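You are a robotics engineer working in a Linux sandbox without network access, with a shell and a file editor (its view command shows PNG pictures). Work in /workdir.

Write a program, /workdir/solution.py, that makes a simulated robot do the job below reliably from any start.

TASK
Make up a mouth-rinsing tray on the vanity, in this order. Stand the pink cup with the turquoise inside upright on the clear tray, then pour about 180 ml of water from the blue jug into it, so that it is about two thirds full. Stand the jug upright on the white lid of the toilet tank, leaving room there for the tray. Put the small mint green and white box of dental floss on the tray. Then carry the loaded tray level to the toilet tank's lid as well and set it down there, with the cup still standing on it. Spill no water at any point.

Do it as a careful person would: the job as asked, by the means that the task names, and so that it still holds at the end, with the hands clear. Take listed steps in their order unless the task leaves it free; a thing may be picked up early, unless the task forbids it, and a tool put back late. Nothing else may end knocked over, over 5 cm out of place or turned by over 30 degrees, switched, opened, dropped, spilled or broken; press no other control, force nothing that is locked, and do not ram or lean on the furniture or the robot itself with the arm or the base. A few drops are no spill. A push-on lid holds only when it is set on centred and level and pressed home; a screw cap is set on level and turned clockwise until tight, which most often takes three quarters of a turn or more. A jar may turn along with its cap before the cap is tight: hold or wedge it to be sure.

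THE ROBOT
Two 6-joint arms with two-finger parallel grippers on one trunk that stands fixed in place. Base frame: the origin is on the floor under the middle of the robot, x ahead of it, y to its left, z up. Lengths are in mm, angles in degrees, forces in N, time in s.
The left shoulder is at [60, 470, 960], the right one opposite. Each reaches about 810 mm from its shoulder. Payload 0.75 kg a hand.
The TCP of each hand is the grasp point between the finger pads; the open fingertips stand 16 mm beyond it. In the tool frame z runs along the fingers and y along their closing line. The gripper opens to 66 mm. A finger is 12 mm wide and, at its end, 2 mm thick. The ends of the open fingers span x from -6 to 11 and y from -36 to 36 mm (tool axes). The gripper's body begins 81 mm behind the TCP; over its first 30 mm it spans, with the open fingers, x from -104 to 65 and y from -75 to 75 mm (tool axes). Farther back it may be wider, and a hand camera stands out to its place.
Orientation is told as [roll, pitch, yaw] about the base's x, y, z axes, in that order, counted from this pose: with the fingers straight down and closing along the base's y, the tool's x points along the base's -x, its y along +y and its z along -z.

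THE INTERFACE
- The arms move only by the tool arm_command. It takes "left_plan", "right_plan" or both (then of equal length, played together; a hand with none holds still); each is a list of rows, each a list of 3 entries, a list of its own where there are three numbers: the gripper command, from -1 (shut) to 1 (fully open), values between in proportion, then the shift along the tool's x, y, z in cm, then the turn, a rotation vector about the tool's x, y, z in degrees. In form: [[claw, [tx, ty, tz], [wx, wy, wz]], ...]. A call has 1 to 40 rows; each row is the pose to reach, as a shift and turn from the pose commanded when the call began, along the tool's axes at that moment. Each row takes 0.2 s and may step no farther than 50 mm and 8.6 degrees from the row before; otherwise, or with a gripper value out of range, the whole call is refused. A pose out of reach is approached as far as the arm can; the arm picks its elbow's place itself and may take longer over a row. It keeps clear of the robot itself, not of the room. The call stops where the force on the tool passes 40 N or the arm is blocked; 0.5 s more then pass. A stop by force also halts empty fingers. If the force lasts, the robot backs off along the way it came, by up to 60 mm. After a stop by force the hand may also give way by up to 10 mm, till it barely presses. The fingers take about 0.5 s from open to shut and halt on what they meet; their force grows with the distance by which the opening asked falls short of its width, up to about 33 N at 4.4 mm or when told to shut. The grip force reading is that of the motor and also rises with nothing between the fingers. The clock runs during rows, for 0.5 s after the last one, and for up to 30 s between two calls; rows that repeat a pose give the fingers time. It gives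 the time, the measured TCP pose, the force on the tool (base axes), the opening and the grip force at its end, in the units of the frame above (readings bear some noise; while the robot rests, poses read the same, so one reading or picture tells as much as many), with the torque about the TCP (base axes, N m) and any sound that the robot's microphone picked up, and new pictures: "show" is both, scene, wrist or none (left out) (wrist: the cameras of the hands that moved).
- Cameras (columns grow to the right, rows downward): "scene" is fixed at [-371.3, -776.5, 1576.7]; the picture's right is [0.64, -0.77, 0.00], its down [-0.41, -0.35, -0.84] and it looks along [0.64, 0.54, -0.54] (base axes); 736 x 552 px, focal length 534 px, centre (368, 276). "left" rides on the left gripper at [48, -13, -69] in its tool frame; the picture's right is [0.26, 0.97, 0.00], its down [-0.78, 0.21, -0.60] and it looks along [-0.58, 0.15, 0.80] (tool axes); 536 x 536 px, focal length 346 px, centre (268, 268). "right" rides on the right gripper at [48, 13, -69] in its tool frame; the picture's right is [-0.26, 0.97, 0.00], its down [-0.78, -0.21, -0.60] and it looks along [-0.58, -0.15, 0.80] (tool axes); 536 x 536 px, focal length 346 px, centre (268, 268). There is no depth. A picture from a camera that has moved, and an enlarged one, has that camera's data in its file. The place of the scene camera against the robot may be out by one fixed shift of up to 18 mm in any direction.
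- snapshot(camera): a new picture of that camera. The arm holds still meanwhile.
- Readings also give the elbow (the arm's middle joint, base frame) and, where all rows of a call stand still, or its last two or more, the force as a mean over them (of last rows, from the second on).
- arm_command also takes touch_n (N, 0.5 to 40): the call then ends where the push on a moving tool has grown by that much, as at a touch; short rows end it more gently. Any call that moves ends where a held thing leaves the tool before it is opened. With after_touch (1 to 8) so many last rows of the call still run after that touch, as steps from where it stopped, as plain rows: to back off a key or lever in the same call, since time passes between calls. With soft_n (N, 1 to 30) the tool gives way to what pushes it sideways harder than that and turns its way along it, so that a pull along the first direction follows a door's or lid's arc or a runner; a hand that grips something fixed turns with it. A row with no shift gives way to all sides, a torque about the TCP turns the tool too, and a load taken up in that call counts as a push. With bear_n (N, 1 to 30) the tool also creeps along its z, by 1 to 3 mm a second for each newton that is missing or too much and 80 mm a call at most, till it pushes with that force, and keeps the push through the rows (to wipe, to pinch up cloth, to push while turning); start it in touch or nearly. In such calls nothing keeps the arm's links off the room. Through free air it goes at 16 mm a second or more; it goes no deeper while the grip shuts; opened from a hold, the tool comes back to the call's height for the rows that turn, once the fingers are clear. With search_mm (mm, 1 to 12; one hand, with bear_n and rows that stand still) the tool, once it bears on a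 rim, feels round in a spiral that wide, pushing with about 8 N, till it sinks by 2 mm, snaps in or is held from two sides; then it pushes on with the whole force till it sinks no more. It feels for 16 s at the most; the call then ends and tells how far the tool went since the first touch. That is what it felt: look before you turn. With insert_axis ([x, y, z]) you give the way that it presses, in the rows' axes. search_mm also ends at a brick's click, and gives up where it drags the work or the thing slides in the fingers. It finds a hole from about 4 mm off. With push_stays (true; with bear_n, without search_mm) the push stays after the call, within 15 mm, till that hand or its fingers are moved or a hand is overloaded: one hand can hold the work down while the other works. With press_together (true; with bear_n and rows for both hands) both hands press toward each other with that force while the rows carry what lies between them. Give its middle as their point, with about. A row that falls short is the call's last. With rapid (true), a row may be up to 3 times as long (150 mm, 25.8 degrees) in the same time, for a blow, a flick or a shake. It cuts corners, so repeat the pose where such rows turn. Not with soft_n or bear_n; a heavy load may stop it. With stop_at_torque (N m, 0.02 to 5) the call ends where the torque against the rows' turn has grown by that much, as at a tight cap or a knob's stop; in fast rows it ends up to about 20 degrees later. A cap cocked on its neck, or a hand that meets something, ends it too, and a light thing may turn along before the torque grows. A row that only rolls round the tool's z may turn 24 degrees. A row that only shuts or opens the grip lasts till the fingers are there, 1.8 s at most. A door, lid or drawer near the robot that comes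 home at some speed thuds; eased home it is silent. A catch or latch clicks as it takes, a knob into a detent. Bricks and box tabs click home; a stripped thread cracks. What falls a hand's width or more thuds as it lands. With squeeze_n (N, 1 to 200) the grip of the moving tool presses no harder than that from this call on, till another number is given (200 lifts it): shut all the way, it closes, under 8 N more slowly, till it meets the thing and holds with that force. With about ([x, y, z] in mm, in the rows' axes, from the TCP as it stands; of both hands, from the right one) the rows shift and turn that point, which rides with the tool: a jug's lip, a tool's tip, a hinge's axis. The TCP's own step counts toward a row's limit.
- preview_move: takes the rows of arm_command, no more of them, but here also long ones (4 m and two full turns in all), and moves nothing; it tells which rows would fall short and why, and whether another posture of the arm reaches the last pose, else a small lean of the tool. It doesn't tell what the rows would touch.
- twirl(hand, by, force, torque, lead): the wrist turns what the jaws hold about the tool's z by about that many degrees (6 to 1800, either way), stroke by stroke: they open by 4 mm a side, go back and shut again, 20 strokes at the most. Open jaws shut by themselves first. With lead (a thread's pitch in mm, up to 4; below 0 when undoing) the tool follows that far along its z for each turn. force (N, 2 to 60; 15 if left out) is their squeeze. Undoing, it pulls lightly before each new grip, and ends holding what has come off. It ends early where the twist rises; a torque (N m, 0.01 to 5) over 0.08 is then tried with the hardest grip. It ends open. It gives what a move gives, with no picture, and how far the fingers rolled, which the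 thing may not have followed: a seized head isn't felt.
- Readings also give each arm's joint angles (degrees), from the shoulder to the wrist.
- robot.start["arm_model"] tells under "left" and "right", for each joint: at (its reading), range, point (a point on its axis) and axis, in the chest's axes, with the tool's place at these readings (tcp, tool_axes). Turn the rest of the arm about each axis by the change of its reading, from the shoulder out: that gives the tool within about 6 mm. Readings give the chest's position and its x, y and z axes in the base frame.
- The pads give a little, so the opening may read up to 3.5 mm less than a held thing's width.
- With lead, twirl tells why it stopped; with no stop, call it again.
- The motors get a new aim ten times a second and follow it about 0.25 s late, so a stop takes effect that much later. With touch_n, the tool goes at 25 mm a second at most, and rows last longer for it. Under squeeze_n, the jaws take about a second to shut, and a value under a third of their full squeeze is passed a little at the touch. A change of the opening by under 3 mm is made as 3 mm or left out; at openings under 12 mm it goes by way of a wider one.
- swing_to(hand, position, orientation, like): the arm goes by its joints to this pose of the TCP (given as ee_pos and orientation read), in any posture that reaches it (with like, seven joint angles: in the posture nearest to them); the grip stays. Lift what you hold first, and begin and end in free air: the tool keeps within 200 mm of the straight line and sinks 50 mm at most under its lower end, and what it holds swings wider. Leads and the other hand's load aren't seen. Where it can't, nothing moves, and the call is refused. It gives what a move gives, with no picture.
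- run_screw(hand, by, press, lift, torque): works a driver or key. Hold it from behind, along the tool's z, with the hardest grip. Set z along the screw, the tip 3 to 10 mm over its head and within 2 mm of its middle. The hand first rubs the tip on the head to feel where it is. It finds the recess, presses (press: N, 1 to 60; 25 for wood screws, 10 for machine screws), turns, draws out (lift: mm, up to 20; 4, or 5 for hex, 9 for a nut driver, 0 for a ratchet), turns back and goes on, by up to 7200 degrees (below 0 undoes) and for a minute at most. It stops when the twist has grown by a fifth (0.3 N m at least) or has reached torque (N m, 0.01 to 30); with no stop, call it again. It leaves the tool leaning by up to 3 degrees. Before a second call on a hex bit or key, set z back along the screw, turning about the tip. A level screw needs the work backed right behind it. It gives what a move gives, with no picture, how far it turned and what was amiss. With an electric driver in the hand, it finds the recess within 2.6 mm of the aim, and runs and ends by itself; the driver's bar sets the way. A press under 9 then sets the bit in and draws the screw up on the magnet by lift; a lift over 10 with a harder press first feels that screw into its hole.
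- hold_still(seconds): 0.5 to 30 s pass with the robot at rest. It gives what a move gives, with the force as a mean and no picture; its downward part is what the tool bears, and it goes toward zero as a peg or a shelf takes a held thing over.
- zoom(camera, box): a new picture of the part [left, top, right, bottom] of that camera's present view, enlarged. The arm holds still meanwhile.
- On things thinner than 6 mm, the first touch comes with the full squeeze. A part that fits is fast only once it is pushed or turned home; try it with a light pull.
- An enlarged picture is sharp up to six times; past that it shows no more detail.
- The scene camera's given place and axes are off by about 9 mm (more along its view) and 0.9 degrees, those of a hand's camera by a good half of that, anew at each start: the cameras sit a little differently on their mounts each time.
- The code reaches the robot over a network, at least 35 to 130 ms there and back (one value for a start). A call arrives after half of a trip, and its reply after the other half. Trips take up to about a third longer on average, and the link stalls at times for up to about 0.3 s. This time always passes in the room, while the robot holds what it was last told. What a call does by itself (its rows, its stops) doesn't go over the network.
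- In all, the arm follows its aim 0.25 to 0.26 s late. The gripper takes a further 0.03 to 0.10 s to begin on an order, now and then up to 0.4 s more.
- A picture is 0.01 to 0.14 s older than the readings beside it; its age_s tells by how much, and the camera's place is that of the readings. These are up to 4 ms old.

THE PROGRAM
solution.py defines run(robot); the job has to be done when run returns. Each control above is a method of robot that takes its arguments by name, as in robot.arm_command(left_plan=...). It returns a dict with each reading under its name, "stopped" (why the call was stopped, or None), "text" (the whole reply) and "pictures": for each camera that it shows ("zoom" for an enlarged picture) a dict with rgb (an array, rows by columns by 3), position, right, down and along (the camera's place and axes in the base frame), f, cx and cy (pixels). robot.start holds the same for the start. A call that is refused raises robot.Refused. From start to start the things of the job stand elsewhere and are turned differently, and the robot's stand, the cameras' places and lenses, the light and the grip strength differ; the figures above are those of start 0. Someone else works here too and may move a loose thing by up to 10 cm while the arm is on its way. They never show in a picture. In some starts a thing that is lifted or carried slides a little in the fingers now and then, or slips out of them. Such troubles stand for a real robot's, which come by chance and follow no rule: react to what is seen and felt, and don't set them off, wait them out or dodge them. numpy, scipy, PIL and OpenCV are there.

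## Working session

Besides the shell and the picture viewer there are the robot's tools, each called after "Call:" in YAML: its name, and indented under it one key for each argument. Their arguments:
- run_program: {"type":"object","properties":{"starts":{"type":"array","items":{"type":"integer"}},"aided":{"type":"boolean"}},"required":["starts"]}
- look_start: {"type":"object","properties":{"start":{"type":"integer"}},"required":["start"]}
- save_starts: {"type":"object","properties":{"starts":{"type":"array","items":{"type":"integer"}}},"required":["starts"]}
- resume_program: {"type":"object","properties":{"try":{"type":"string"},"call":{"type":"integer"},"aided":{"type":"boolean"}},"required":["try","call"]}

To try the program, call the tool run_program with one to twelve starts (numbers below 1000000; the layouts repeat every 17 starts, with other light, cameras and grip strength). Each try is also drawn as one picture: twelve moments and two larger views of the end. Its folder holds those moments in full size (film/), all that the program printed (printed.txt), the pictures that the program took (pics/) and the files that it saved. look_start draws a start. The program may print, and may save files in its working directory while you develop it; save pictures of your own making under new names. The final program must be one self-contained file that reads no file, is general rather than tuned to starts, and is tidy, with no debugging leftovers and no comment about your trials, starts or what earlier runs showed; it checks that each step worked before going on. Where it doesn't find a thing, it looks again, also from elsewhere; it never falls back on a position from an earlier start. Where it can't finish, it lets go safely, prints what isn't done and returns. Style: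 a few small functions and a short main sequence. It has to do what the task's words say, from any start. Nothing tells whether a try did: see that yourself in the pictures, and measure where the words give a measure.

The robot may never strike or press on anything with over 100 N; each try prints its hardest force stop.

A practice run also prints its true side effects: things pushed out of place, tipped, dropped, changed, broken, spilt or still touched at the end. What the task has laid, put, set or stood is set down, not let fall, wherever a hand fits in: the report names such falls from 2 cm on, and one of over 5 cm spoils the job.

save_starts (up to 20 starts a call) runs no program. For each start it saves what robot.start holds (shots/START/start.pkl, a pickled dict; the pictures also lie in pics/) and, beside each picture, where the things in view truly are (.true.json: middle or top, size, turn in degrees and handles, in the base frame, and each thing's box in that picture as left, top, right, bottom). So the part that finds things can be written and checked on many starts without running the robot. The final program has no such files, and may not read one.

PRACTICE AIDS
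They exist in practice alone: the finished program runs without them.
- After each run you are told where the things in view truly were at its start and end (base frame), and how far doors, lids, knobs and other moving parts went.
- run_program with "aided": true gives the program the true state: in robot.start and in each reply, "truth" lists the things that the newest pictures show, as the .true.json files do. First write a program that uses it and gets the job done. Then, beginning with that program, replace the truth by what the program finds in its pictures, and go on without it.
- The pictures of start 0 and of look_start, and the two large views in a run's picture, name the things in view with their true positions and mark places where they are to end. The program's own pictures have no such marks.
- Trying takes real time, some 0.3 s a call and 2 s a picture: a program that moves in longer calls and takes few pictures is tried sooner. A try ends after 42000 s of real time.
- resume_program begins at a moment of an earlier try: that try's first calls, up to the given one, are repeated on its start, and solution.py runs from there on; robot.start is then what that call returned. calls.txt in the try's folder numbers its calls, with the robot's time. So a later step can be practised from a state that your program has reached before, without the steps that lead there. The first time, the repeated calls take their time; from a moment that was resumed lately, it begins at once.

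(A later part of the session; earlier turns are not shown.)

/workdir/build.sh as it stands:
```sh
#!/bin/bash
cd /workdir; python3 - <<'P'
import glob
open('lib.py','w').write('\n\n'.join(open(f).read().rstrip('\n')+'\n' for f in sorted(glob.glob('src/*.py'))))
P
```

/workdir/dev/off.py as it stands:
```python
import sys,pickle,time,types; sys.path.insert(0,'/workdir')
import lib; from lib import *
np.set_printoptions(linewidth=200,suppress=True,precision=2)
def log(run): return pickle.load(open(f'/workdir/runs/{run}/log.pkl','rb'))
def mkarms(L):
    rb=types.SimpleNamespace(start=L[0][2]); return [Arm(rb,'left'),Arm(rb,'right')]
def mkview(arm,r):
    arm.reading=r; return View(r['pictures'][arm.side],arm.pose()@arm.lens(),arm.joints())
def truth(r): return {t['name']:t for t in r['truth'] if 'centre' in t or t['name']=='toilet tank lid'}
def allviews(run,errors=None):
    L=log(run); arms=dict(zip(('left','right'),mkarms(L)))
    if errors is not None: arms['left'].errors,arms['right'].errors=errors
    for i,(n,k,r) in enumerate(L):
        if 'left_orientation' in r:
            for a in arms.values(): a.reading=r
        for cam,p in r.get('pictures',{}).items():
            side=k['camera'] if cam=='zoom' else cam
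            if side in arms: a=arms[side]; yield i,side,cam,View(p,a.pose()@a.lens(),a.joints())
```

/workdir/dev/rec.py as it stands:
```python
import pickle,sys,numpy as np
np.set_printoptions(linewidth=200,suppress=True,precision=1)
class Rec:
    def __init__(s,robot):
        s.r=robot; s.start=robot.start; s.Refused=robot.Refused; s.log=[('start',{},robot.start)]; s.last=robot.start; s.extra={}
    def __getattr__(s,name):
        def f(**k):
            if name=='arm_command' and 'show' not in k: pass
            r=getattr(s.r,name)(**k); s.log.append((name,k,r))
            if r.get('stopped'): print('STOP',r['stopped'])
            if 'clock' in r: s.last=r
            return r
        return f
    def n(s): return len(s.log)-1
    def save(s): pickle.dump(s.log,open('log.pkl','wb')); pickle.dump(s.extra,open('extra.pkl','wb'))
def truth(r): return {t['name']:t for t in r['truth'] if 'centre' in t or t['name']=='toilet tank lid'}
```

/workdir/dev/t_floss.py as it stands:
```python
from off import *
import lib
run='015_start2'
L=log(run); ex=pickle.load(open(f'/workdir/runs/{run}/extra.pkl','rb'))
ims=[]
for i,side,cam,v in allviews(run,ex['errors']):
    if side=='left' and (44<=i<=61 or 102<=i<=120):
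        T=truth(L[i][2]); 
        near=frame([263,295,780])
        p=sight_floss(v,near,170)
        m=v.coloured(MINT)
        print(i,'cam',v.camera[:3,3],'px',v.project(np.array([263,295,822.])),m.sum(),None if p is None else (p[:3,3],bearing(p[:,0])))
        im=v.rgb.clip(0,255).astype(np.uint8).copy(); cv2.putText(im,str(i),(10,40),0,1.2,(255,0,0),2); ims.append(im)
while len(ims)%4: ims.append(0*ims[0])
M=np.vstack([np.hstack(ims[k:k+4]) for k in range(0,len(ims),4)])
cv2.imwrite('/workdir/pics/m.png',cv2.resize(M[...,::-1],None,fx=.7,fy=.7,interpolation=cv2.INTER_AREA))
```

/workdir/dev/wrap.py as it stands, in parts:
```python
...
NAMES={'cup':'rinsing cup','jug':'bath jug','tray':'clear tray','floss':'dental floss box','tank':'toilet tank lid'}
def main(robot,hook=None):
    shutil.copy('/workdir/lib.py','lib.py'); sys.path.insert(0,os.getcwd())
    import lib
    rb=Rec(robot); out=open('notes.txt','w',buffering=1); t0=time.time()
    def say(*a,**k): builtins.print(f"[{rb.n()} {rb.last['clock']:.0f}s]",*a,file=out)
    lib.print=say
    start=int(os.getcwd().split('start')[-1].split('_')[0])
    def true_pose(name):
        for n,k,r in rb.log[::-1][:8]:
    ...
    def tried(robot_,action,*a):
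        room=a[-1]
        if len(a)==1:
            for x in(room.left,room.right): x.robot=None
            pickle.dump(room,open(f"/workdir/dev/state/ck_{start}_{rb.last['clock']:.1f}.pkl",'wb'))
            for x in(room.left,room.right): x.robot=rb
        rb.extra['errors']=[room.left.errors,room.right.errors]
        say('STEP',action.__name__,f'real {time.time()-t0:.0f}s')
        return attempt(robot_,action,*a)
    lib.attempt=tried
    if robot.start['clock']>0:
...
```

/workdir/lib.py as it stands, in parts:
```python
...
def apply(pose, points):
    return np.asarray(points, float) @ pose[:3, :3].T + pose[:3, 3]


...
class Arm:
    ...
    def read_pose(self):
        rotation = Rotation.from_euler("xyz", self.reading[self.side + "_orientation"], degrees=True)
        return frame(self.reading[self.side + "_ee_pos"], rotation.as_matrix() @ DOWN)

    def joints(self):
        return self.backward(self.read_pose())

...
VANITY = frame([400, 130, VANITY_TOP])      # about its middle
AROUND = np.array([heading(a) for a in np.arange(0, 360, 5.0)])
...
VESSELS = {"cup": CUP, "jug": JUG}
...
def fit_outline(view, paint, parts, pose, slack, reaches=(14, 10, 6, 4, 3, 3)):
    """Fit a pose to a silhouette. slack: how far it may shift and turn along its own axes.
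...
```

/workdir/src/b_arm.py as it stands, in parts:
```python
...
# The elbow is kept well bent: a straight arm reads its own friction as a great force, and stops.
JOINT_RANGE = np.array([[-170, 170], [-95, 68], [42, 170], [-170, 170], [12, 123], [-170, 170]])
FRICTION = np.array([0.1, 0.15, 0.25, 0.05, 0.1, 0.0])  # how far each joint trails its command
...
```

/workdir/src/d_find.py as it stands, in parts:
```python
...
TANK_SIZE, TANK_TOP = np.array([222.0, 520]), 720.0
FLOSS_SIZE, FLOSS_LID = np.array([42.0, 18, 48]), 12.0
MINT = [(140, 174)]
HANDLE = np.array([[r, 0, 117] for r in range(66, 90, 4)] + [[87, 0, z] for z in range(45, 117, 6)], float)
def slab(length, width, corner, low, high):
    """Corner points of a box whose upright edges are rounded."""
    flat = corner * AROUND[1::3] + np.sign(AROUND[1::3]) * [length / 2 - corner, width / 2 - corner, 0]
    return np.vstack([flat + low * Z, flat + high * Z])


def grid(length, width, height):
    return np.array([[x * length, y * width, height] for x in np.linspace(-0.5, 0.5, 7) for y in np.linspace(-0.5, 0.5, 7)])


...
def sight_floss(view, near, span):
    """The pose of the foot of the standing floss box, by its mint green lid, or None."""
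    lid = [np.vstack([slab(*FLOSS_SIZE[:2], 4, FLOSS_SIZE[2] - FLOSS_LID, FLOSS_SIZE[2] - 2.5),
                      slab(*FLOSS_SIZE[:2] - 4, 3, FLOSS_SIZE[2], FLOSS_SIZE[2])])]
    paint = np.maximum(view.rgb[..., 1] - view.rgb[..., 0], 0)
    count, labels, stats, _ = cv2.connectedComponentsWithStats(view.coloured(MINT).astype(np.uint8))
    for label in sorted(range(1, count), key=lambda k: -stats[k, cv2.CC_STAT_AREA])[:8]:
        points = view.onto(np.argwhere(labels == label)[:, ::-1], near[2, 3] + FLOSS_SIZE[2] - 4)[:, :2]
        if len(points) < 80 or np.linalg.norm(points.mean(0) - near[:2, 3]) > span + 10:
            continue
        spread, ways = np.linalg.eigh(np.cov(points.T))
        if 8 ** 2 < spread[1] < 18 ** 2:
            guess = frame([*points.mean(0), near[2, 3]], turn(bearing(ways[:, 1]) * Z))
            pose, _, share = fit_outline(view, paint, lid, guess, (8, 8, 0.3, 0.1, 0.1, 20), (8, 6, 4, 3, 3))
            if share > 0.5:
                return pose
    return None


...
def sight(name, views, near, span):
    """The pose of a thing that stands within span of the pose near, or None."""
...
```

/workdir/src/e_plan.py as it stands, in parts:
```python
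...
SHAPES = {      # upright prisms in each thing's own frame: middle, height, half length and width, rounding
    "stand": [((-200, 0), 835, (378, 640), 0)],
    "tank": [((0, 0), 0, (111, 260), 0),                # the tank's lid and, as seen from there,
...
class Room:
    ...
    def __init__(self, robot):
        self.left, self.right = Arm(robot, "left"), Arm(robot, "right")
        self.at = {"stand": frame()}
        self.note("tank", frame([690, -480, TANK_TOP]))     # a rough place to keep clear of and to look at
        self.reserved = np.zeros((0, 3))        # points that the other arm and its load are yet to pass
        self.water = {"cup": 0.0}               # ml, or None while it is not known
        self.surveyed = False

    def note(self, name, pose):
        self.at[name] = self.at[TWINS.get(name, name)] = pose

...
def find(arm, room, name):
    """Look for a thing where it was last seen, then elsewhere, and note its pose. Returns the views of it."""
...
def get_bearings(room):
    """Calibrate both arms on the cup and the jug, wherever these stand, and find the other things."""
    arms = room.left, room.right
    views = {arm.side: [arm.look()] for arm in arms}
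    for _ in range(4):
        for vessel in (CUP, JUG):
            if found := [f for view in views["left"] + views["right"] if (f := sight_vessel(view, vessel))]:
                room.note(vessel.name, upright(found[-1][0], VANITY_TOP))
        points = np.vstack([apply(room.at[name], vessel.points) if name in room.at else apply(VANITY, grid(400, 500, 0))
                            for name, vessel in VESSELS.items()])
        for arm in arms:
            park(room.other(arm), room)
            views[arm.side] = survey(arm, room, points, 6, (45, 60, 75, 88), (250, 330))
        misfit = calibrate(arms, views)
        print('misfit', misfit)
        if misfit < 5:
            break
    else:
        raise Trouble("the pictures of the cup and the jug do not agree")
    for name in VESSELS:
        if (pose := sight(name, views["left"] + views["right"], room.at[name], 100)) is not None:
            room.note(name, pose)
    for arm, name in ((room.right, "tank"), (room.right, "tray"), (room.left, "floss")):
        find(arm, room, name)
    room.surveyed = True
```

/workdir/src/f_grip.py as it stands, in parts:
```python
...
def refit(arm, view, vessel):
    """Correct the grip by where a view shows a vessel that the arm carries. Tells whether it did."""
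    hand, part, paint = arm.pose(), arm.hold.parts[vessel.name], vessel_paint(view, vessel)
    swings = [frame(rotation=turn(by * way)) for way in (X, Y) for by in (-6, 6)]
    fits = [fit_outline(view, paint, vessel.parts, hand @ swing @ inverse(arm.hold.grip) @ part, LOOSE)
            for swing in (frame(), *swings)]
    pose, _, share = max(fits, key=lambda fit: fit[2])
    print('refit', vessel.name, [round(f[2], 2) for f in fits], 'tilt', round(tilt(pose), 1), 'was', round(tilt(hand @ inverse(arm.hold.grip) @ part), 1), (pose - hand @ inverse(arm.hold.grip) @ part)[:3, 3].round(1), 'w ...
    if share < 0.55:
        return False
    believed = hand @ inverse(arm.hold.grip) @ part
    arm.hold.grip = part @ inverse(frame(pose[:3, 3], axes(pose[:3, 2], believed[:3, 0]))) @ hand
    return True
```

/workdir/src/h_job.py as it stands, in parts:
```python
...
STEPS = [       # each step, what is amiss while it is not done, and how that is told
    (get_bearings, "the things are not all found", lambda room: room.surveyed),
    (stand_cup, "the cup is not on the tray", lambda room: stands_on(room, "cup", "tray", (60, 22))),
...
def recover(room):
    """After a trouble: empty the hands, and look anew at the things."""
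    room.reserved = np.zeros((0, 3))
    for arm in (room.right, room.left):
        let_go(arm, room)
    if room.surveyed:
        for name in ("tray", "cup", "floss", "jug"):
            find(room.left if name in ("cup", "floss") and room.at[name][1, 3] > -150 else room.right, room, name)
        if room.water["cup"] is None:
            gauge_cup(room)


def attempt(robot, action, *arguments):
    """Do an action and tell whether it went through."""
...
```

View /workdir/start0/pics/000_scene.png

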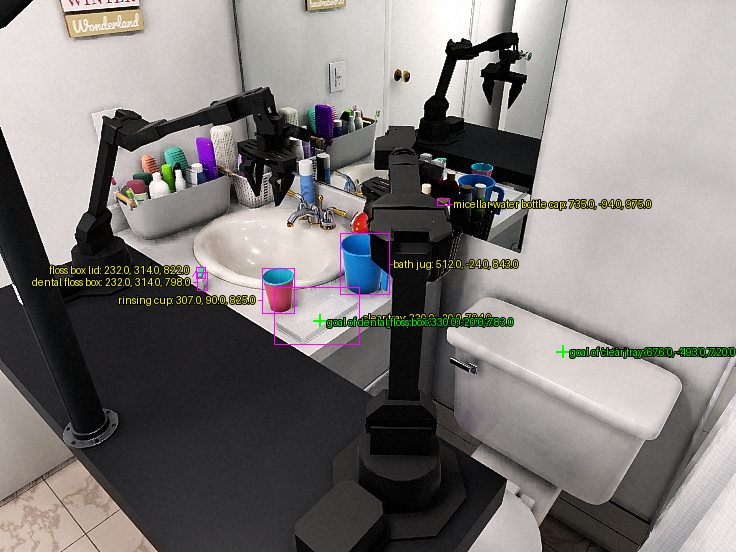

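```bash
cd /workdir && cat > dev/t_stop.py <<'E'
from off import *
L=log('015_start2')
a=mkarms(L)[0]
for i in (57,59,61,118,120):
    n,k,r=L[i]; a.reading=r
    print(i,n,len(k.get('left_plan',[])),a.joints(),a.read_pose()[:3,3],a.read_pose()[:3,2],apply(a.read_pose(),[0,0,-200]))
    if 'reach' in r['text']: print(r['text'][:500])
print(L[0][2]['arm_model']['left'])
E
cd dev && python3 t_stop.py
```

```text
57 arm_command 17 [12.43 16.   93.03 13.28 99.62 77.62] [372.3 354.8 963.5] [-0.51 -0.12 -0.85] [ 474.02  378.77 1134.02]
59 arm_command 26 [-32.96 -52.33 159.78  45.4   62.35 123.18] [243.3 438.5 954.4] [ 0.56 -0.39 -0.73] [ 131.65  516.45 1100.88]
61 arm_command 40 [-32.85 -52.3  159.77  45.32  62.31 123.32] [243.2 438.4 954.2] [ 0.56 -0.39 -0.73] [ 131.81  516.37 1100.87]
clock: 177.6
left_ee_pos: [243.2, 438.4, 954.2]
left_orientation: [24.5, 36.3, -177.4]
left_ft_force: [6.4, 4.9, 4.0]
left_torque: [-0.1, 0.24, -0.29]
left_width: 65.9
left_grip_force: 0.2
left_joint angles: [-33.0, -52.3, 0.0, 159.7, 45.4, 62.4, 123.1]
left_elbow: [-108.0, 361.1, 1191.0]
left hand out of reach, approached as far as the arm can: row 2 (row 2: the arm would meet the robot's body; short by 5.0 mm and 4.0 degrees)
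right_ee_pos: [297.6, -435.6, 1082.7]
right_orientation: [-2.6, -0.5
118 arm_command 23 [-33.05 -52.29 159.53  44.91  61.47 124.84] [245.2 442.5 954.9] [ 0.57 -0.37 -0.74] [ 131.99  516.84 1102.06]
120 arm_command 40 [-32.66 -52.64 159.9   44.77  61.34 122.8 ] [243.8 441.  953.3] [ 0.56 -0.37 -0.74] [ 131.11  515.58 1100.74]
clock: 347.2
left_ee_pos: [243.8, 441.0, 953.3]
left_orientation: [22.8, 36.9, -178.5]
left_ft_force: [6.6, 4.5, 1.7]
left_torque: [0.07, -0.09, 0.17]
left_width: 65.9
left_grip_force: 0.1
left_joint angles: [-32.7, -52.4, 0.0, 159.8, 44.9, 61.3, 122.6]
left_elbow: [-109.2, 361.0, 1189.9]
left hand out of reach, approached as far as the arm can: row 3 (row 3: the arm would meet the robot's body; short by 7.0 mm and 6.0 degrees)
right_ee_pos: [297.8, -435.1, 1082.5]
right_orientation: [-2.7, -0.7
{'at': [60.26, 15.29, 0.0, 66.64, 0.05, 98.75, 60.15], 'range': [[-175.0, 175.0], [-104.0, 70.0], [0.0, 0.0], [2.0, 178.0], [-175.0, 175.0], [-105.0, 126.0], [-175.0, 175.0]], 'point': [[60.0, 470.0, -48.0], [60.0, 470.0, 0.0], [60.0, 470.0, 0.0], [127.7, 351.5, 273.7], [226.0, 179.5, 301.8], [275.1, 93.6, 315.8], [274.4, 94.6, 211.1]], 'axis': [[0.0, 0.0, -1.0], [0.8682, 0.4961, 0.0], [0.0, 0.0, 0.0], [0.8682, 0.4961, 0.0], [-0.4912, 0.8596, -0.1405], [0.8683, 0.496, -0.0009], [0.0066, -0.0098, 0.9999]], 'slides': [False, False, False, False, False, False, False], 'tcp': [273.9, 95.5, 116.1], 'tool_axes': [[-1.0, 0.0011, 0.0058], [0.0012, 1.0, 0.0098], [-0.0058, 0.0098, -0.9999]]}
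```

```bash
cd /workdir && python3 - <<'E'
import re
def sub(f,a,b,n=1):
    s=open(f).read(); assert s.count(a)>=1,(f,a); open(f,'w').write(s.replace(a,b) if n==0 else s.replace(a,b,n))
sub('src/d_find.py','''FLOSS_SIZE, FLOSS_LID = np.array([42.0, 18, 48]), 12.0
''','''FLOSS_SIZE = np.array([42.0, 18, 48])
''')
sub('src/d_find.py','''def grid(length''','''FLOSS_LID = np.vstack([slab(31 + 2 * out, 7 + 2 * out, out, 41.3 - up, 42.7 + up)
                       for out, up in 5.25 * AROUND[0:19:6, :2]])


def grid(length''')
sub('src/d_find.py','''    lid = [np.vstack([slab(*FLOSS_SIZE[:2], 4, FLOSS_SIZE[2] - FLOSS_LID, FLOSS_SIZE[2] - 2.5),
                      slab(*FLOSS_SIZE[:2] - 4, 3, FLOSS_SIZE[2], FLOSS_SIZE[2])])]
''','')
sub('src/d_find.py','''fit_outline(view, paint, lid, guess, (8, 8, 0.3, 0.1, 0.1, 20), (8, 6, 4, 3, 3))
            if share > 0.5:''','''fit_outline(view, paint, [FLOSS_LID], guess, (8, 8, 2, 0.1, 0.1, 20), (8, 6, 4, 3, 3))
            if share > 0.7:''')
sub('src/b_arm.py','[42, 170], [-170, 170], [12','[42, 156], [-170, 170], [12')
sub('src/e_plan.py','''    "stand": [((-200, 0), 835, (378, 640), 0)],''','''    "stand": [((-200, 0), 835, (378, 640), 0), ((60, 470), 1000, (0, 0), 75), ((60, -470), 1000, (0, 0), 75)],''')
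sub('src/e_plan.py','''        self.surveyed = False
''','''        self.calibrated = False
        self.unseen = ["tank", "tray", "floss"]
''')
sub('src/e_plan.py','''    """Calibrate both arms on the cup and the jug, wherever these stand, and find the other things."""''','''    """Calibrate both arms on the cup and the jug, wherever these stand."""''')
sub('src/e_plan.py','''    for name in VESSELS:
        if (pose := sight(name, views["left"] + views["right"], room.at[name], 100)) is not None:
            room.note(name, pose)
    for arm, name in ((room.right, "tank"), (room.right, "tray"), (room.left, "floss")):
        find(arm, room, name)
    room.surveyed = True
''','''    for name in ("cup", "jug", "floss"):
        if (pose := sight(name, views["left"] + views["right"], VANITY, 370)) is not None:
            room.note(name, pose)
    room.calibrated = True


def look_around(room):
    while room.unseen:
        find(room.left if room.unseen[0] == "floss" else room.right, room, room.unseen[0])
        room.unseen.pop(0)
''')
sub('src/h_job.py','''    (get_bearings, "the things are not all found", lambda room: room.surveyed),''','''    (get_bearings, "the arms are not calibrated", lambda room: room.calibrated),
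    (look_around, "the things are not all found", lambda room: not room.unseen),''')
sub('src/h_job.py','if room.surveyed:','if not room.unseen:')
sub('dev/wrap.py','''        return attempt(robot_,action,*a)
''','''        ok=attempt(robot_,action,*a)
        fails[0]+=not ok
        if fails[0]>=limit: raise SystemError('dev limit')
        return ok
''')
sub('dev/wrap.py','def main(robot,hook=None):','def main(robot,hook=None,limit=1):\n    fails=[0]')
E
./build.sh && cd dev && python3 t_floss.py && time python3 study5.py
```

```text
46 cam [ 268.36  252.16 1045.24] px [444.64 114.52] 2939 (array([263.36, 297.06, 779.88]), np.float64(135.3678978407929))
49 cam [ 199.93  258.8  1021.63] px [191.18 311.27] 2034 (array([263.22, 297.13, 779.26]), np.float64(134.96690668870121))
51 cam [ 470.6   102.17 1021.31] px [-714.21  958.26] 0 None
53 cam [ 477.94   31.33 1045.23] px [-427.63  508.16] 0 None
56 cam [ 528.74   60.06 1046.44] px [606.94 635.4 ] 0 None
58 cam [ 399.14  322.07 1023.13] px [299.77  -1.29] 1563 None
60 cam [ 241.51  476.19 1019.8 ] px [362.52 222.69] 1155 (array([264.07, 296.2 , 778.41]), np.float64(134.77402870225373))
105 cam [ 271.97  254.33 1044.22] px [435.93 108.63] 2918 (array([263.35, 297.26, 779.66]), np.float64(135.29142703286516))
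108 cam [ 203.48  259.83 1019.52] px [198.2  309.35] 2102 (array([263.47, 297.21, 779.05]), np.float64(135.18027134518357))
110 cam [ 475.81  105.36 1017.29] px [-695.99  970.01] 0 None
112 cam [ 435.13   61.33 1017.06] px [-9828.87 -2766.08] 782 None
115 cam [ 534.17   64.72 1039.48] px [429.96 687.78] 0 None
117 cam [ 401.96  325.37 1019.92] px [360.04  12.61] 2011 (array([264.5 , 296.94, 780.95]), np.float64(135.7003601282269))
119 cam [ 242.66  480.11 1020.42] px [366.72 230.96] 1129 (array([263.73, 296.16, 778.66]), np.float64(134.97334952316183))
0 | cup p7 c10 t1 | jug p35 c18 t1 | stow p35 c16 t0 | floss p0 c11 t0 | tray p14 c7 t0 -28 -90 g[ -6. -50.] lee [25. 30. 29. 20.] hb 165
1 | cup p7 c10 t1 | jug p30 c17 t1 | stow p30 c20 t0 | floss p0 c14 t0 | tray p14 c7 t0 -28 -90 g[ -6. -50.] lee [25. 30. 29. 20.] hb 105
2 | cup p7 c10 t1 | jug p25 c18 t2 | stow p25 c20 t0 | floss p0 c12 t0 | tray p14 c3 t0 -28 90 g[ 6. 50.] lee [20. 25. 29. 20.] hb 0
3 | cup p7 c10 t1 | jug p30 c18 t1 | stow p30 c20 t0 | floss p0 c11 t0 | tray p14 c7 t0 -28 90 g[ 6. 50.] lee [20. 26. 29. 20.] hb 105
4 | cup p7 c10 t2 | jug p35 c18 t1 | stow p35 c20 t0 | floss p0 c15 t0 | tray p14 c7 t0 -28 -90 g[ -6. -50.] lee [31. 35. 28. 18.] hb 0
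5 | cup p7 c10 t1 | jug p30 c17 t1 | stow p30 c20 t0 | floss p0 c15 t0 | tray p14 c7 t0 -28 -90 g[ -6. -50.] lee [25. 30. 29. 20.] hb 105
6 | cup p7 c10 t1 | jug p30 c17 t1 | stow p30 c20 t0 | floss p0 c15 t0 | tray p14 c7 t0 -28 -90 g[ -6. -50.] lee [25. 30. 29. 20.] hb 105
7 | cup p7 c10 t2 | jug p45 c16 t1 | stow p45 c13 t0 | floss p0 c15 t0 | tray p14 c7 t0 -28 -90 g[ -6. -50.] lee [31. 35. 28. 18.] hb 90
8 | cup p7 c10 t1 | jug p25 c18 t2 | stow p25 c20 t0 | floss p0 c15 t0 | tray p14 c7 t0 -28 -90 g[ -6. -50.] lee [25. 30. 29. 20.] hb 0
9 | cup p7 c10 t1 | jug p30 c17 t1 | stow p30 c20 t0 | floss p0 c15 t0 | tray p14 c7 t0 -28 -90 g[ -6. -50.] lee [25. 30. 29. 20.] hb 105
10 | cup p7 c10 t1 | jug p30 c20 t2 | stow p30 c20 t0 | floss p15 c15 t0 | tray p14 c7 t0 -28 -90 g[ -6. -50.] lee [22. 27. 29. 20.] hb 0
11 | cup p7 c10 t2 | jug p45 c16 t1 | stow p45 c13 t0 | floss p0 c15 t0 | tray p14 c7 t0 -28 -90 g[ -6. -50.] lee [31. 35. 28. 18.] hb 90
12 | cup p7 c10 t2 | jug p45 c4 t0 | stow p45 c10 t0 | floss p0 c15 t0 | tray p14 c7 t0 -28 90 g[ 6. 50.] lee [30. 35.  8.  8.] hb 90
13 | cup p7 c10 t1 | jug p40 c14 t1 | stow p40 c13 t0 | floss p0 c14 t0 | tray p14 c7 t0 -28 -90 g[ -6. -50.] lee [28. 33. 13. 10.] hb 120
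14 | cup p7 c10 t2 | jug p45 c16 t1 | stow p45 c17 t0 | floss p0 c15 t0 | tray p14 c7 t0 -28 -90 g[ -6. -50.] lee [31. 35. 28. 18.] hb 0
15 | cup p7 c10 t2 | jug NONE | floss p0 c15 t0 | tray p14 c7 t0 -28 -90 g[ -6. -50.] lee [28. 31.  8.  8.] hb 90
16 | cup p7 c10 t2 | jug p45 c16 t1 | stow p45 c13 t0 | floss p30 c12 t0 | tray p14 c7 t0 -28 -90 g[ -6. -50.] lee [31. 35. 28. 18.] hb 90
real	0m24.202s
user	0m45.027s
sys	0m0.294s
```

Call:
run_program:
  starts: [2]
  aided: true

```text
start 2: the program ran to its end; ended at 588 s after 215 calls; force stops 0; side effects: none; picture: runs/016_start2/film.png
truly, at the start (base frame, mm): rinsing cup middle [271.0, 169.0, 825.0], turned 48.0 degrees; clear tray top [290.0, -47.0, 783.0], turned -168.0 degrees; bath jug middle [519.0, -13.0, 843.0], turned 77.0 degrees; toilet tank lid top [676.0, -493.0, 720.0], turned -90.0 degrees; dental floss box middle [263.0, 295.0, 798.0], turned 135.0 degrees; clear tray middle [290.0, -47.0, 794.0], turned -168.0 degrees; floss box lid middle [263.0, 295.0, 822.0], turned to -0.0 degrees (shut 0.0, open 140.0); nail remover bottle cap middle [656.0, -19.0, 906.0], turned -90.0 degrees; serum bottle cap middle [687.0, -21.0, 947.0], turned -90.0 degrees
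truly, at the end (base frame, mm): rinsing cup middle [649.0, -489.0, 769.0], turned -40.0 degrees; clear tray top [650.0, -449.0, 723.0], turned 89.0 degrees; bath jug middle [664.0, -659.0, 782.0], turned -4.0 degrees; toilet tank lid top [676.0, -493.0, 720.0], turned -90.0 degrees; dental floss box middle [647.0, -389.0, 742.0], turned 159.0 degrees; clear tray middle [650.0, -449.0, 734.0], turned 89.0 degrees
truly, parts that move: floss box lid turns from 0 (shut) to 140 (open) degrees: -0 at the start, -0 to -0 on the way, -0 at the end; body mist can button slides from 0 (shut) to 3 (open) mm: -0 at the start, -0 to -0 on the way, -0 at the end; basin cold tap turns from 0 (shut) to 80 (open) degrees: 0 at the start, 0 to 0 on the way, 0 at the end; soap dispenser pump slides from 0 (shut) to 14 (open) mm: -0 at the start, -0 to -0 on the way, -0 at the end; pop-up drain rod slides from 0 (shut) to 30 (open) mm: -0 at the start, -0 to -0 on the way, -0 at the end; basin hot tap turns from 0 (shut) to 80 (open) degrees: 0 at the start, 0 to 0 on the way, 0 at the end; flush lever turns from 0 (shut) to 35 (open) degrees: -0 at the start, -0 to -0 on the way, -0 at the end; basin stopper slides from 0 (shut) to 10 (open) mm: 0 at the start, 0 to 0 on the way, 0 at the end
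[215 588s] Done, with 181 ml in the cup.
```

View /workdir/runs/016_start2/film.png

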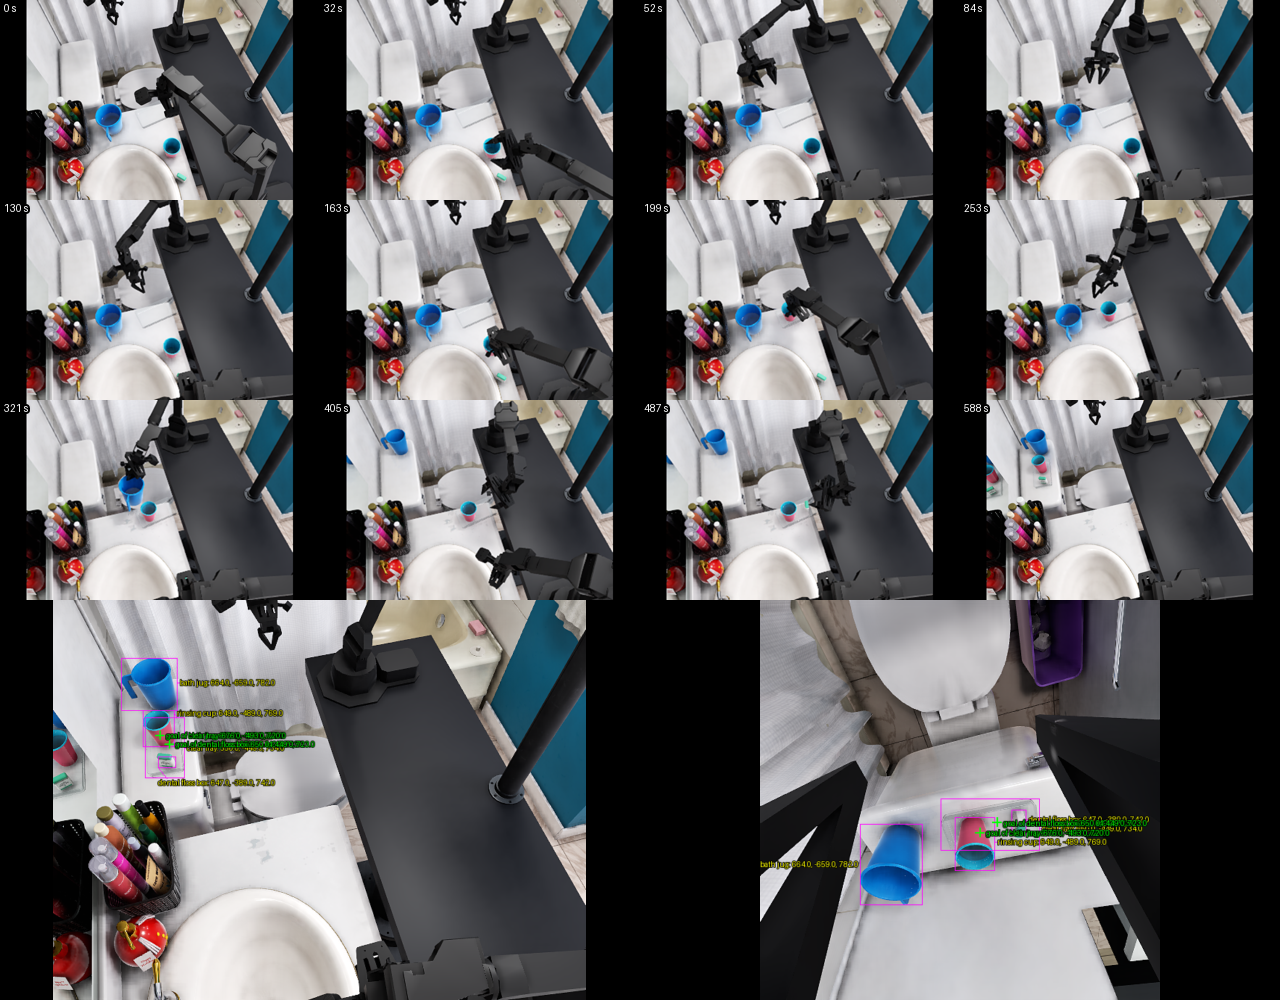

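```bash
cd /workdir && cat runs/016_start2/notes.txt
```

```text
[0 0s] note tank [ 690. -480.  720.] 0 err [14. 13.  0.] yaw 0 tilt None
[0 0s] STEP get_bearings real 0s
[2 0s] note cup [257.3 171.  780. ] 0 err [-13.7   2.    0. ] yaw -48 tilt 0
[2 0s] note jug [502.4 -29.8 780. ] 0 err [-11.9   3.7   0. ] yaw -77 tilt 0
[31 84s] misfit 2.1524629382669405
[31 84s] note cup [271.6 170.4 780. ] 0 err [0.6 1.4 0. ] yaw -48 tilt 0
[31 84s] note jug [516.4 -31.2 780. ] 80 err [2.1 2.2 0. ] yaw 3 tilt 0
[31 84s] note floss [263.3 296.6 780. ] -45 err [0.3 1.6 0. ] yaw -0 tilt 0
[31 84s] STEP look_around real 133s
[38 116s] tank score 0.658178
[38 116s] note tank [ 677.2 -497.3  720. ] -1 err [ 1.2 -4.3  0. ] yaw -1 tilt None
[43 132s] tray score 0.26021808
[43 132s] tray score 0.27070653
[43 132s] note tray [290.6 -46.3 780. ] 12 err [0.6 0.7 0. ] yaw -0 tilt 0
[48 146s] note floss [263.4 296.6 780. ] -45 err [0.4 1.6 0. ] yaw 0 tilt 0
[48 146s] STEP stand_cup real 220s
[50 152s] approach cup 6.960963026248521 [-0.3  0.5  0. ]
[54 160s] width 3.2
[60 178s] tray score 0.2729931
[60 178s] tray score 0.2512066
[60 178s] note tray [290.6 -46.3 780. ] 12 err [0.6 0.7 0. ] yaw -0 tilt 0
[66 199s] lower -6 [-0.3 -1.3 -1. ]
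[67 200s] lower -2 [-0.3 -1.3  0.2]
[68 201s] lower 2 [-0.2 -1.4  1.3]
[69 202s] lower 6 [ 0.6 -2.2  5.3]
[70 203s] lower 10 [ 1.2 -3.1  9.2]
[78 221s] note cup [328.7 -36.6 780. ] 12 err [ 0.7  1.4 -4. ] yaw -50 tilt 0
[78 221s] STEP fill_cup real 370s
[87 253s] note jug [515.4 -30.3 780. ] 76 err [1.2 3.1 0. ] yaw -1 tilt 0
[87 253s] level jug 59.5 0.15 0.025
[87 253s] level jug 58.75 0.15 0.009
[87 253s] level jug 58.5 0.15 0.01
[90 270s] approach jug 25.491022786727314 [0.9 0.3 0. ]
[96 280s] width 4.3
[100 291s] note cup [328.6 -37.5 780. ] 12 err [ 0.6  0.5 -4. ] yaw -50 tilt 0
[102 292s] refit jug [np.float64(0.91), np.float64(0.89), np.float64(0.88), np.float64(0.91), np.float64(0.88)] tilt 0.4 was 0.2 [-1.3  1.  -0.1] w 4.3
[104 296s] refit jug [np.float64(0.94), np.float64(0.92), np.float64(0.93), np.float64(0.9), np.float64(0.94)] tilt 28.3 was 28.4 [-0.2  1.7 -0.4] w 4.3
[106 299s] refit jug [np.float64(0.56), np.float64(0.54), np.float64(0.56), np.float64(0.56), np.float64(0.58)] tilt 37.2 was 40.3 [ 1.5  7.1 -4.3] w 4.0
[108 301s] refit jug [np.float64(0.81), np.float64(0.82), np.float64(0.83), np.float64(0.81), np.float64(0.82)] tilt 44.1 was 46.4 [-0.8  6.   2.2] w 4.0
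[110 303s] refit jug [np.float64(0.87), np.float64(0.85), np.float64(0.85), np.float64(0.85), np.float64(0.88)] tilt 46.4 was 46.2 [0.  0.3 0.7] w 4.0
[116 308s] pour {'cup': 0.0, 'jug': np.float64(355.25239539602296)} 52.5751281752695 70.84109898112862
[119 317s] level cup 70.25 0.112 0.02
[119 317s] water 181.0719125139387
[119 317s] STEP stow_jug real 937s
[125 338s] lower -6 [ 1.4  1.5 -0.4]
[126 339s] lower -2 [2.  1.3 3.4]
[127 340s] lower 2 [3.1 1.  7.3]
[138 368s] note jug [ 647.1 -656.1  720. ] -4 err [4.1 1.5 0. ] yaw 0 tilt 0
[138 368s] STEP add_floss real 1146s
[141 380s] approach floss 0.0 [ 0.4 -0.2  0. ]
[145 389s] width 17.3
[151 406s] tray score 0.2205896
[151 406s] tray score 0.33875608
[151 406s] note tray [291.  -46.2 780. ] 11 err [1.  0.8 0. ] yaw -1 tilt 0
[158 432s] lower -6 [-0.  -0.7  0.6]
[159 434s] lower -2 [ 0.7 -1.2  0.4]
[160 435s] lower 2 [ 0.4 -1.1  2.7]
[161 436s] lower 6 [ 0.7 -1.9  6.5]
[162 437s] lower 10 [ 1.1 -3.  10.5]
[171 462s] note floss [232.5 -61.7 780. ] 81 err [ 0.5  0.3 -4. ] yaw -1 tilt 0
[171 462s] STEP carry_tray real 1321s
[177 487s] tray score 0.19658653
[177 487s] tray score 0.25556913
[177 487s] note tray [291.4 -46.2 780. ] 12 err [1.4 0.8 0. ] yaw -0 tilt 0
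[177 487s] note cup [329.3 -36.6 780. ] 12 err [ 1.3  1.4 -4. ] yaw -50 tilt 0
[180 499s] approach tray 14.106044260566364 [ 0.1 -0.4  0. ]
[186 508s] width 2.2
[189 515s] refit cup [np.float64(0.88), np.float64(0.92), np.float64(0.9), np.float64(0.91), np.float64(0.94)] tilt 0.8 was 1.0 [0.2 1.4 8.7] w 2.2
[192 519s] refit cup [np.float64(0.87), np.float64(0.86), np.float64(0.89), np.float64(0.89), np.float64(0.86)] tilt 1.0 was 0.7 [-0.  -1.5 -2.5] w 2.2
[198 539s] lower -6 [-1.7 -1.5  1.3]
[199 540s] lower -2 [-0.5 -1.5  5.4]
[200 541s] lower 2 [ 1.6 -1.2  9.2]
[209 564s] note cup [ 651.9 -486.6  720. ] -91 err [ 2.9  2.4 -4. ] yaw -51 tilt 0
[214 581s] note floss [ 650.5 -387.5  720. ] -21 err [ 3.5  1.5 -4. ] yaw -0 tilt 0
[214 581s] STEP let_go real 1547s
[214 581s] STEP park real 1547s
[214 581s] STEP let_go real 1547s
[214 581s] STEP park real 1547s
[215 588s] Done, with 181 ml in the cup.
```

```bash
cd /workdir && ls runs/016_start2/film; cat dev/mont.py; grep -n -E "^ *(10[0-9]|11[0-9]) " runs/016_start2/calls.txt | cut -c1-150; ls runs/016_start2/pics | grep png | tail -32 | tr '\n' ' '
```

```text
00_0s.png
01_32s.png
02_52s.png
03_84s.png
04_130s.png
05_163s.png
06_199s.png
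07_253s.png
08_321s.png
09_405s.png
10_487s.png
11_588s.png
import sys,glob
from PIL import Image, ImageDraw
def mont(files,out,cols=4,scale=1.0):
    ims=[Image.open(f).convert('RGB') for f in files]
    w=max(i.size[0] for i in ims); h=max(i.size[1] for i in ims)
    rows=(len(ims)+cols-1)//cols
    M=Image.new('RGB',(w*cols,h*rows))
    for k,(im,f) in enumerate(zip(ims,files)):
        ImageDraw.Draw(im).text((3,3),f.split('/')[-1],fill=(255,0,0)); M.paste(im,((k%cols)*w,(k//cols)*h))
    if scale!=1: M=M.resize((int(M.size[0]*scale),int(M.size[1]*scale)),Image.LANCZOS)
    M.save(out)
if __name__=='__main__':
    mont(sys.argv[3:],'/workdir/pics/m.png',int(sys.argv[1]),float(sys.argv[2]))
100:100 291.0 s snapshot
101:101 291.8 s arm_command
102:102 291.9 s snapshot
103:103 296.0 s arm_command
104:104 296.1 s snapshot
105:105 298.7 s arm_command
106:106 298.8 s snapshot
107:107 301.3 s arm_command
108:108 301.3 s snapshot
109:109 302.8 s arm_command
110:110 302.9 s snapshot
111:111 303.7 s arm_command
112:112 304.5 s arm_command
113:113 305.3 s arm_command
114:114 306.2 s arm_command
115:115 307.0 s arm_command
116:116 307.8 s arm_command
117:117 312.0 s arm_command
118:118 316.8 s arm_command
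119:119 316.9 s snapshot
076_right.png 080_right.png 099_left.png 101_left.png 105_right.png 109_right.png 113_right.png 117_right.png 128_left.png 130_left.png 132_left.png 134_left.png 136_left.png 139_left.png 148_left.png 164_right.png 166_right.png 170_right.png 173_left.png 181_right.png 185_right.png 203_left.png 207_left.png 211_right.png 214_right.png 217_right.png 227_left.png 230_left.png 245_right.png 248_right.png 250_right.png 254_right.png 
```

```bash
cd /workdir/runs/016_start2 && python3 ../../dev/mont.py 3 1 pics/130_left.png pics/134_left.png pics/139_left.png pics/148_left.png pics/203_left.png pics/214_right.png
```

```text
(no output)
```

View /workdir/pics/m.png

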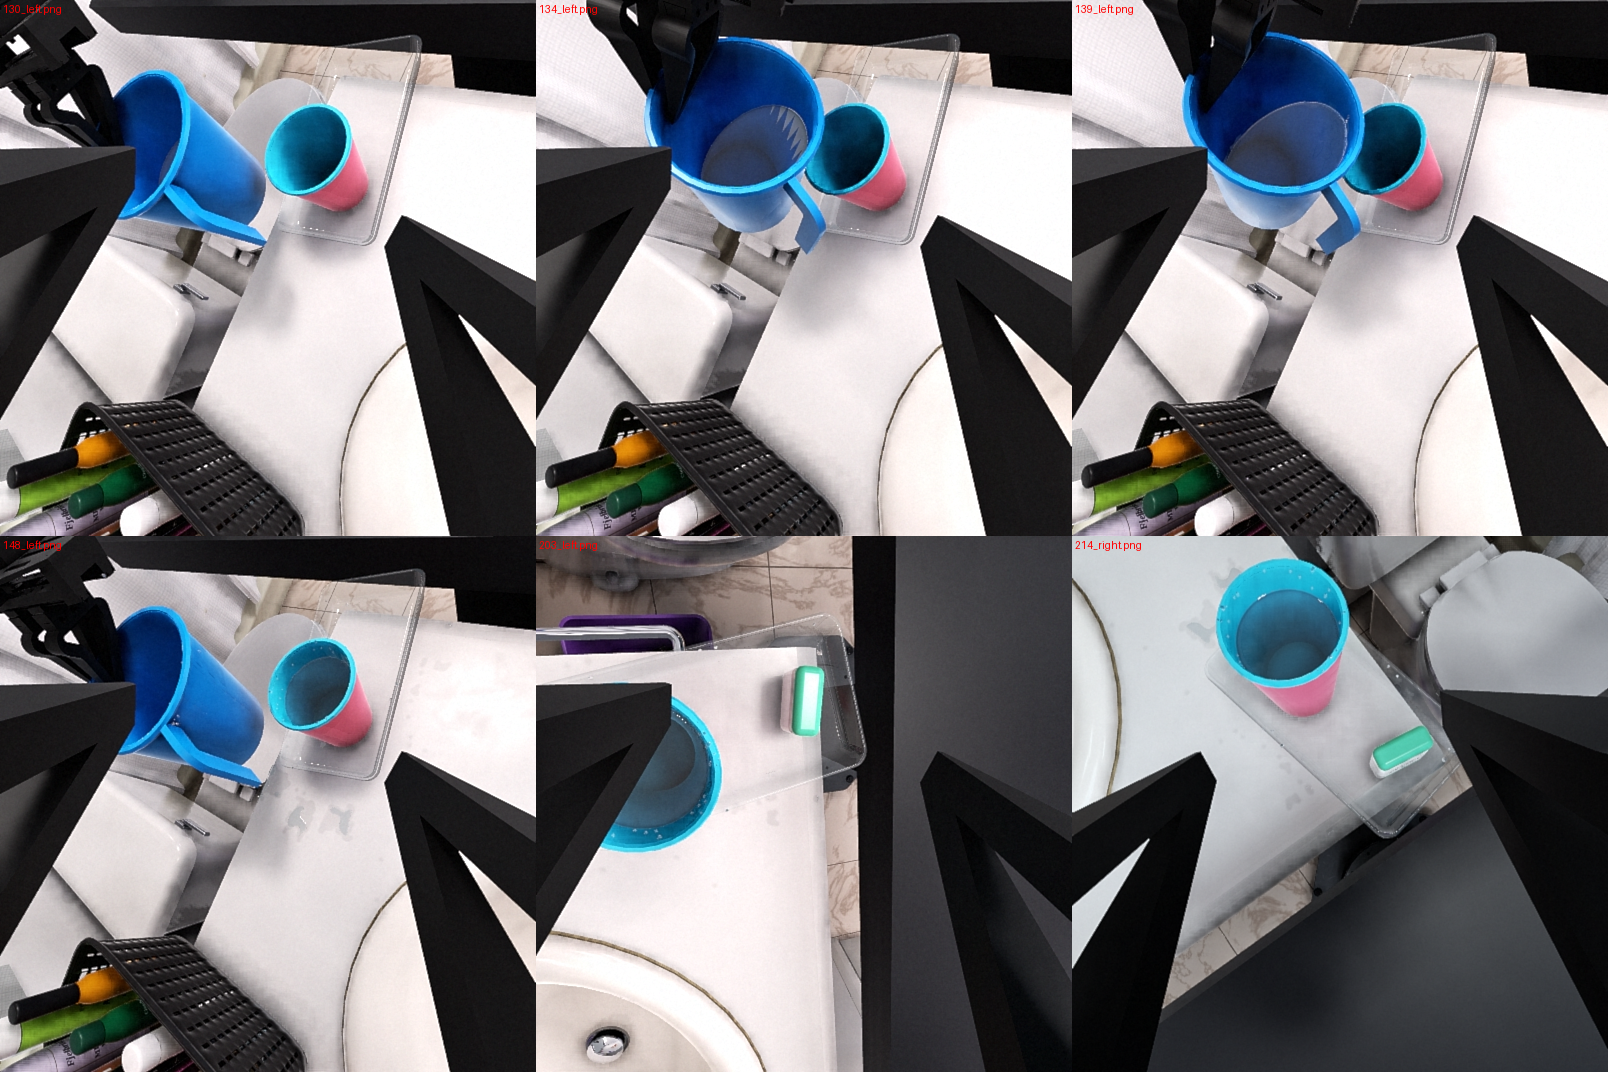

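```bash
cd /workdir && cat > solution.py <<'E'
import sys
sys.path[:0]=['/workdir/dev']
import wrap
def run(robot): wrap.main(robot,limit=3)
E
sed -i "s/\[round(f\[2\], 2) for f in fits\]/np.round([f[2] for f in fits], 2) * 100/" src/f_grip.py && ./build.sh
```

```text
(no output)
```

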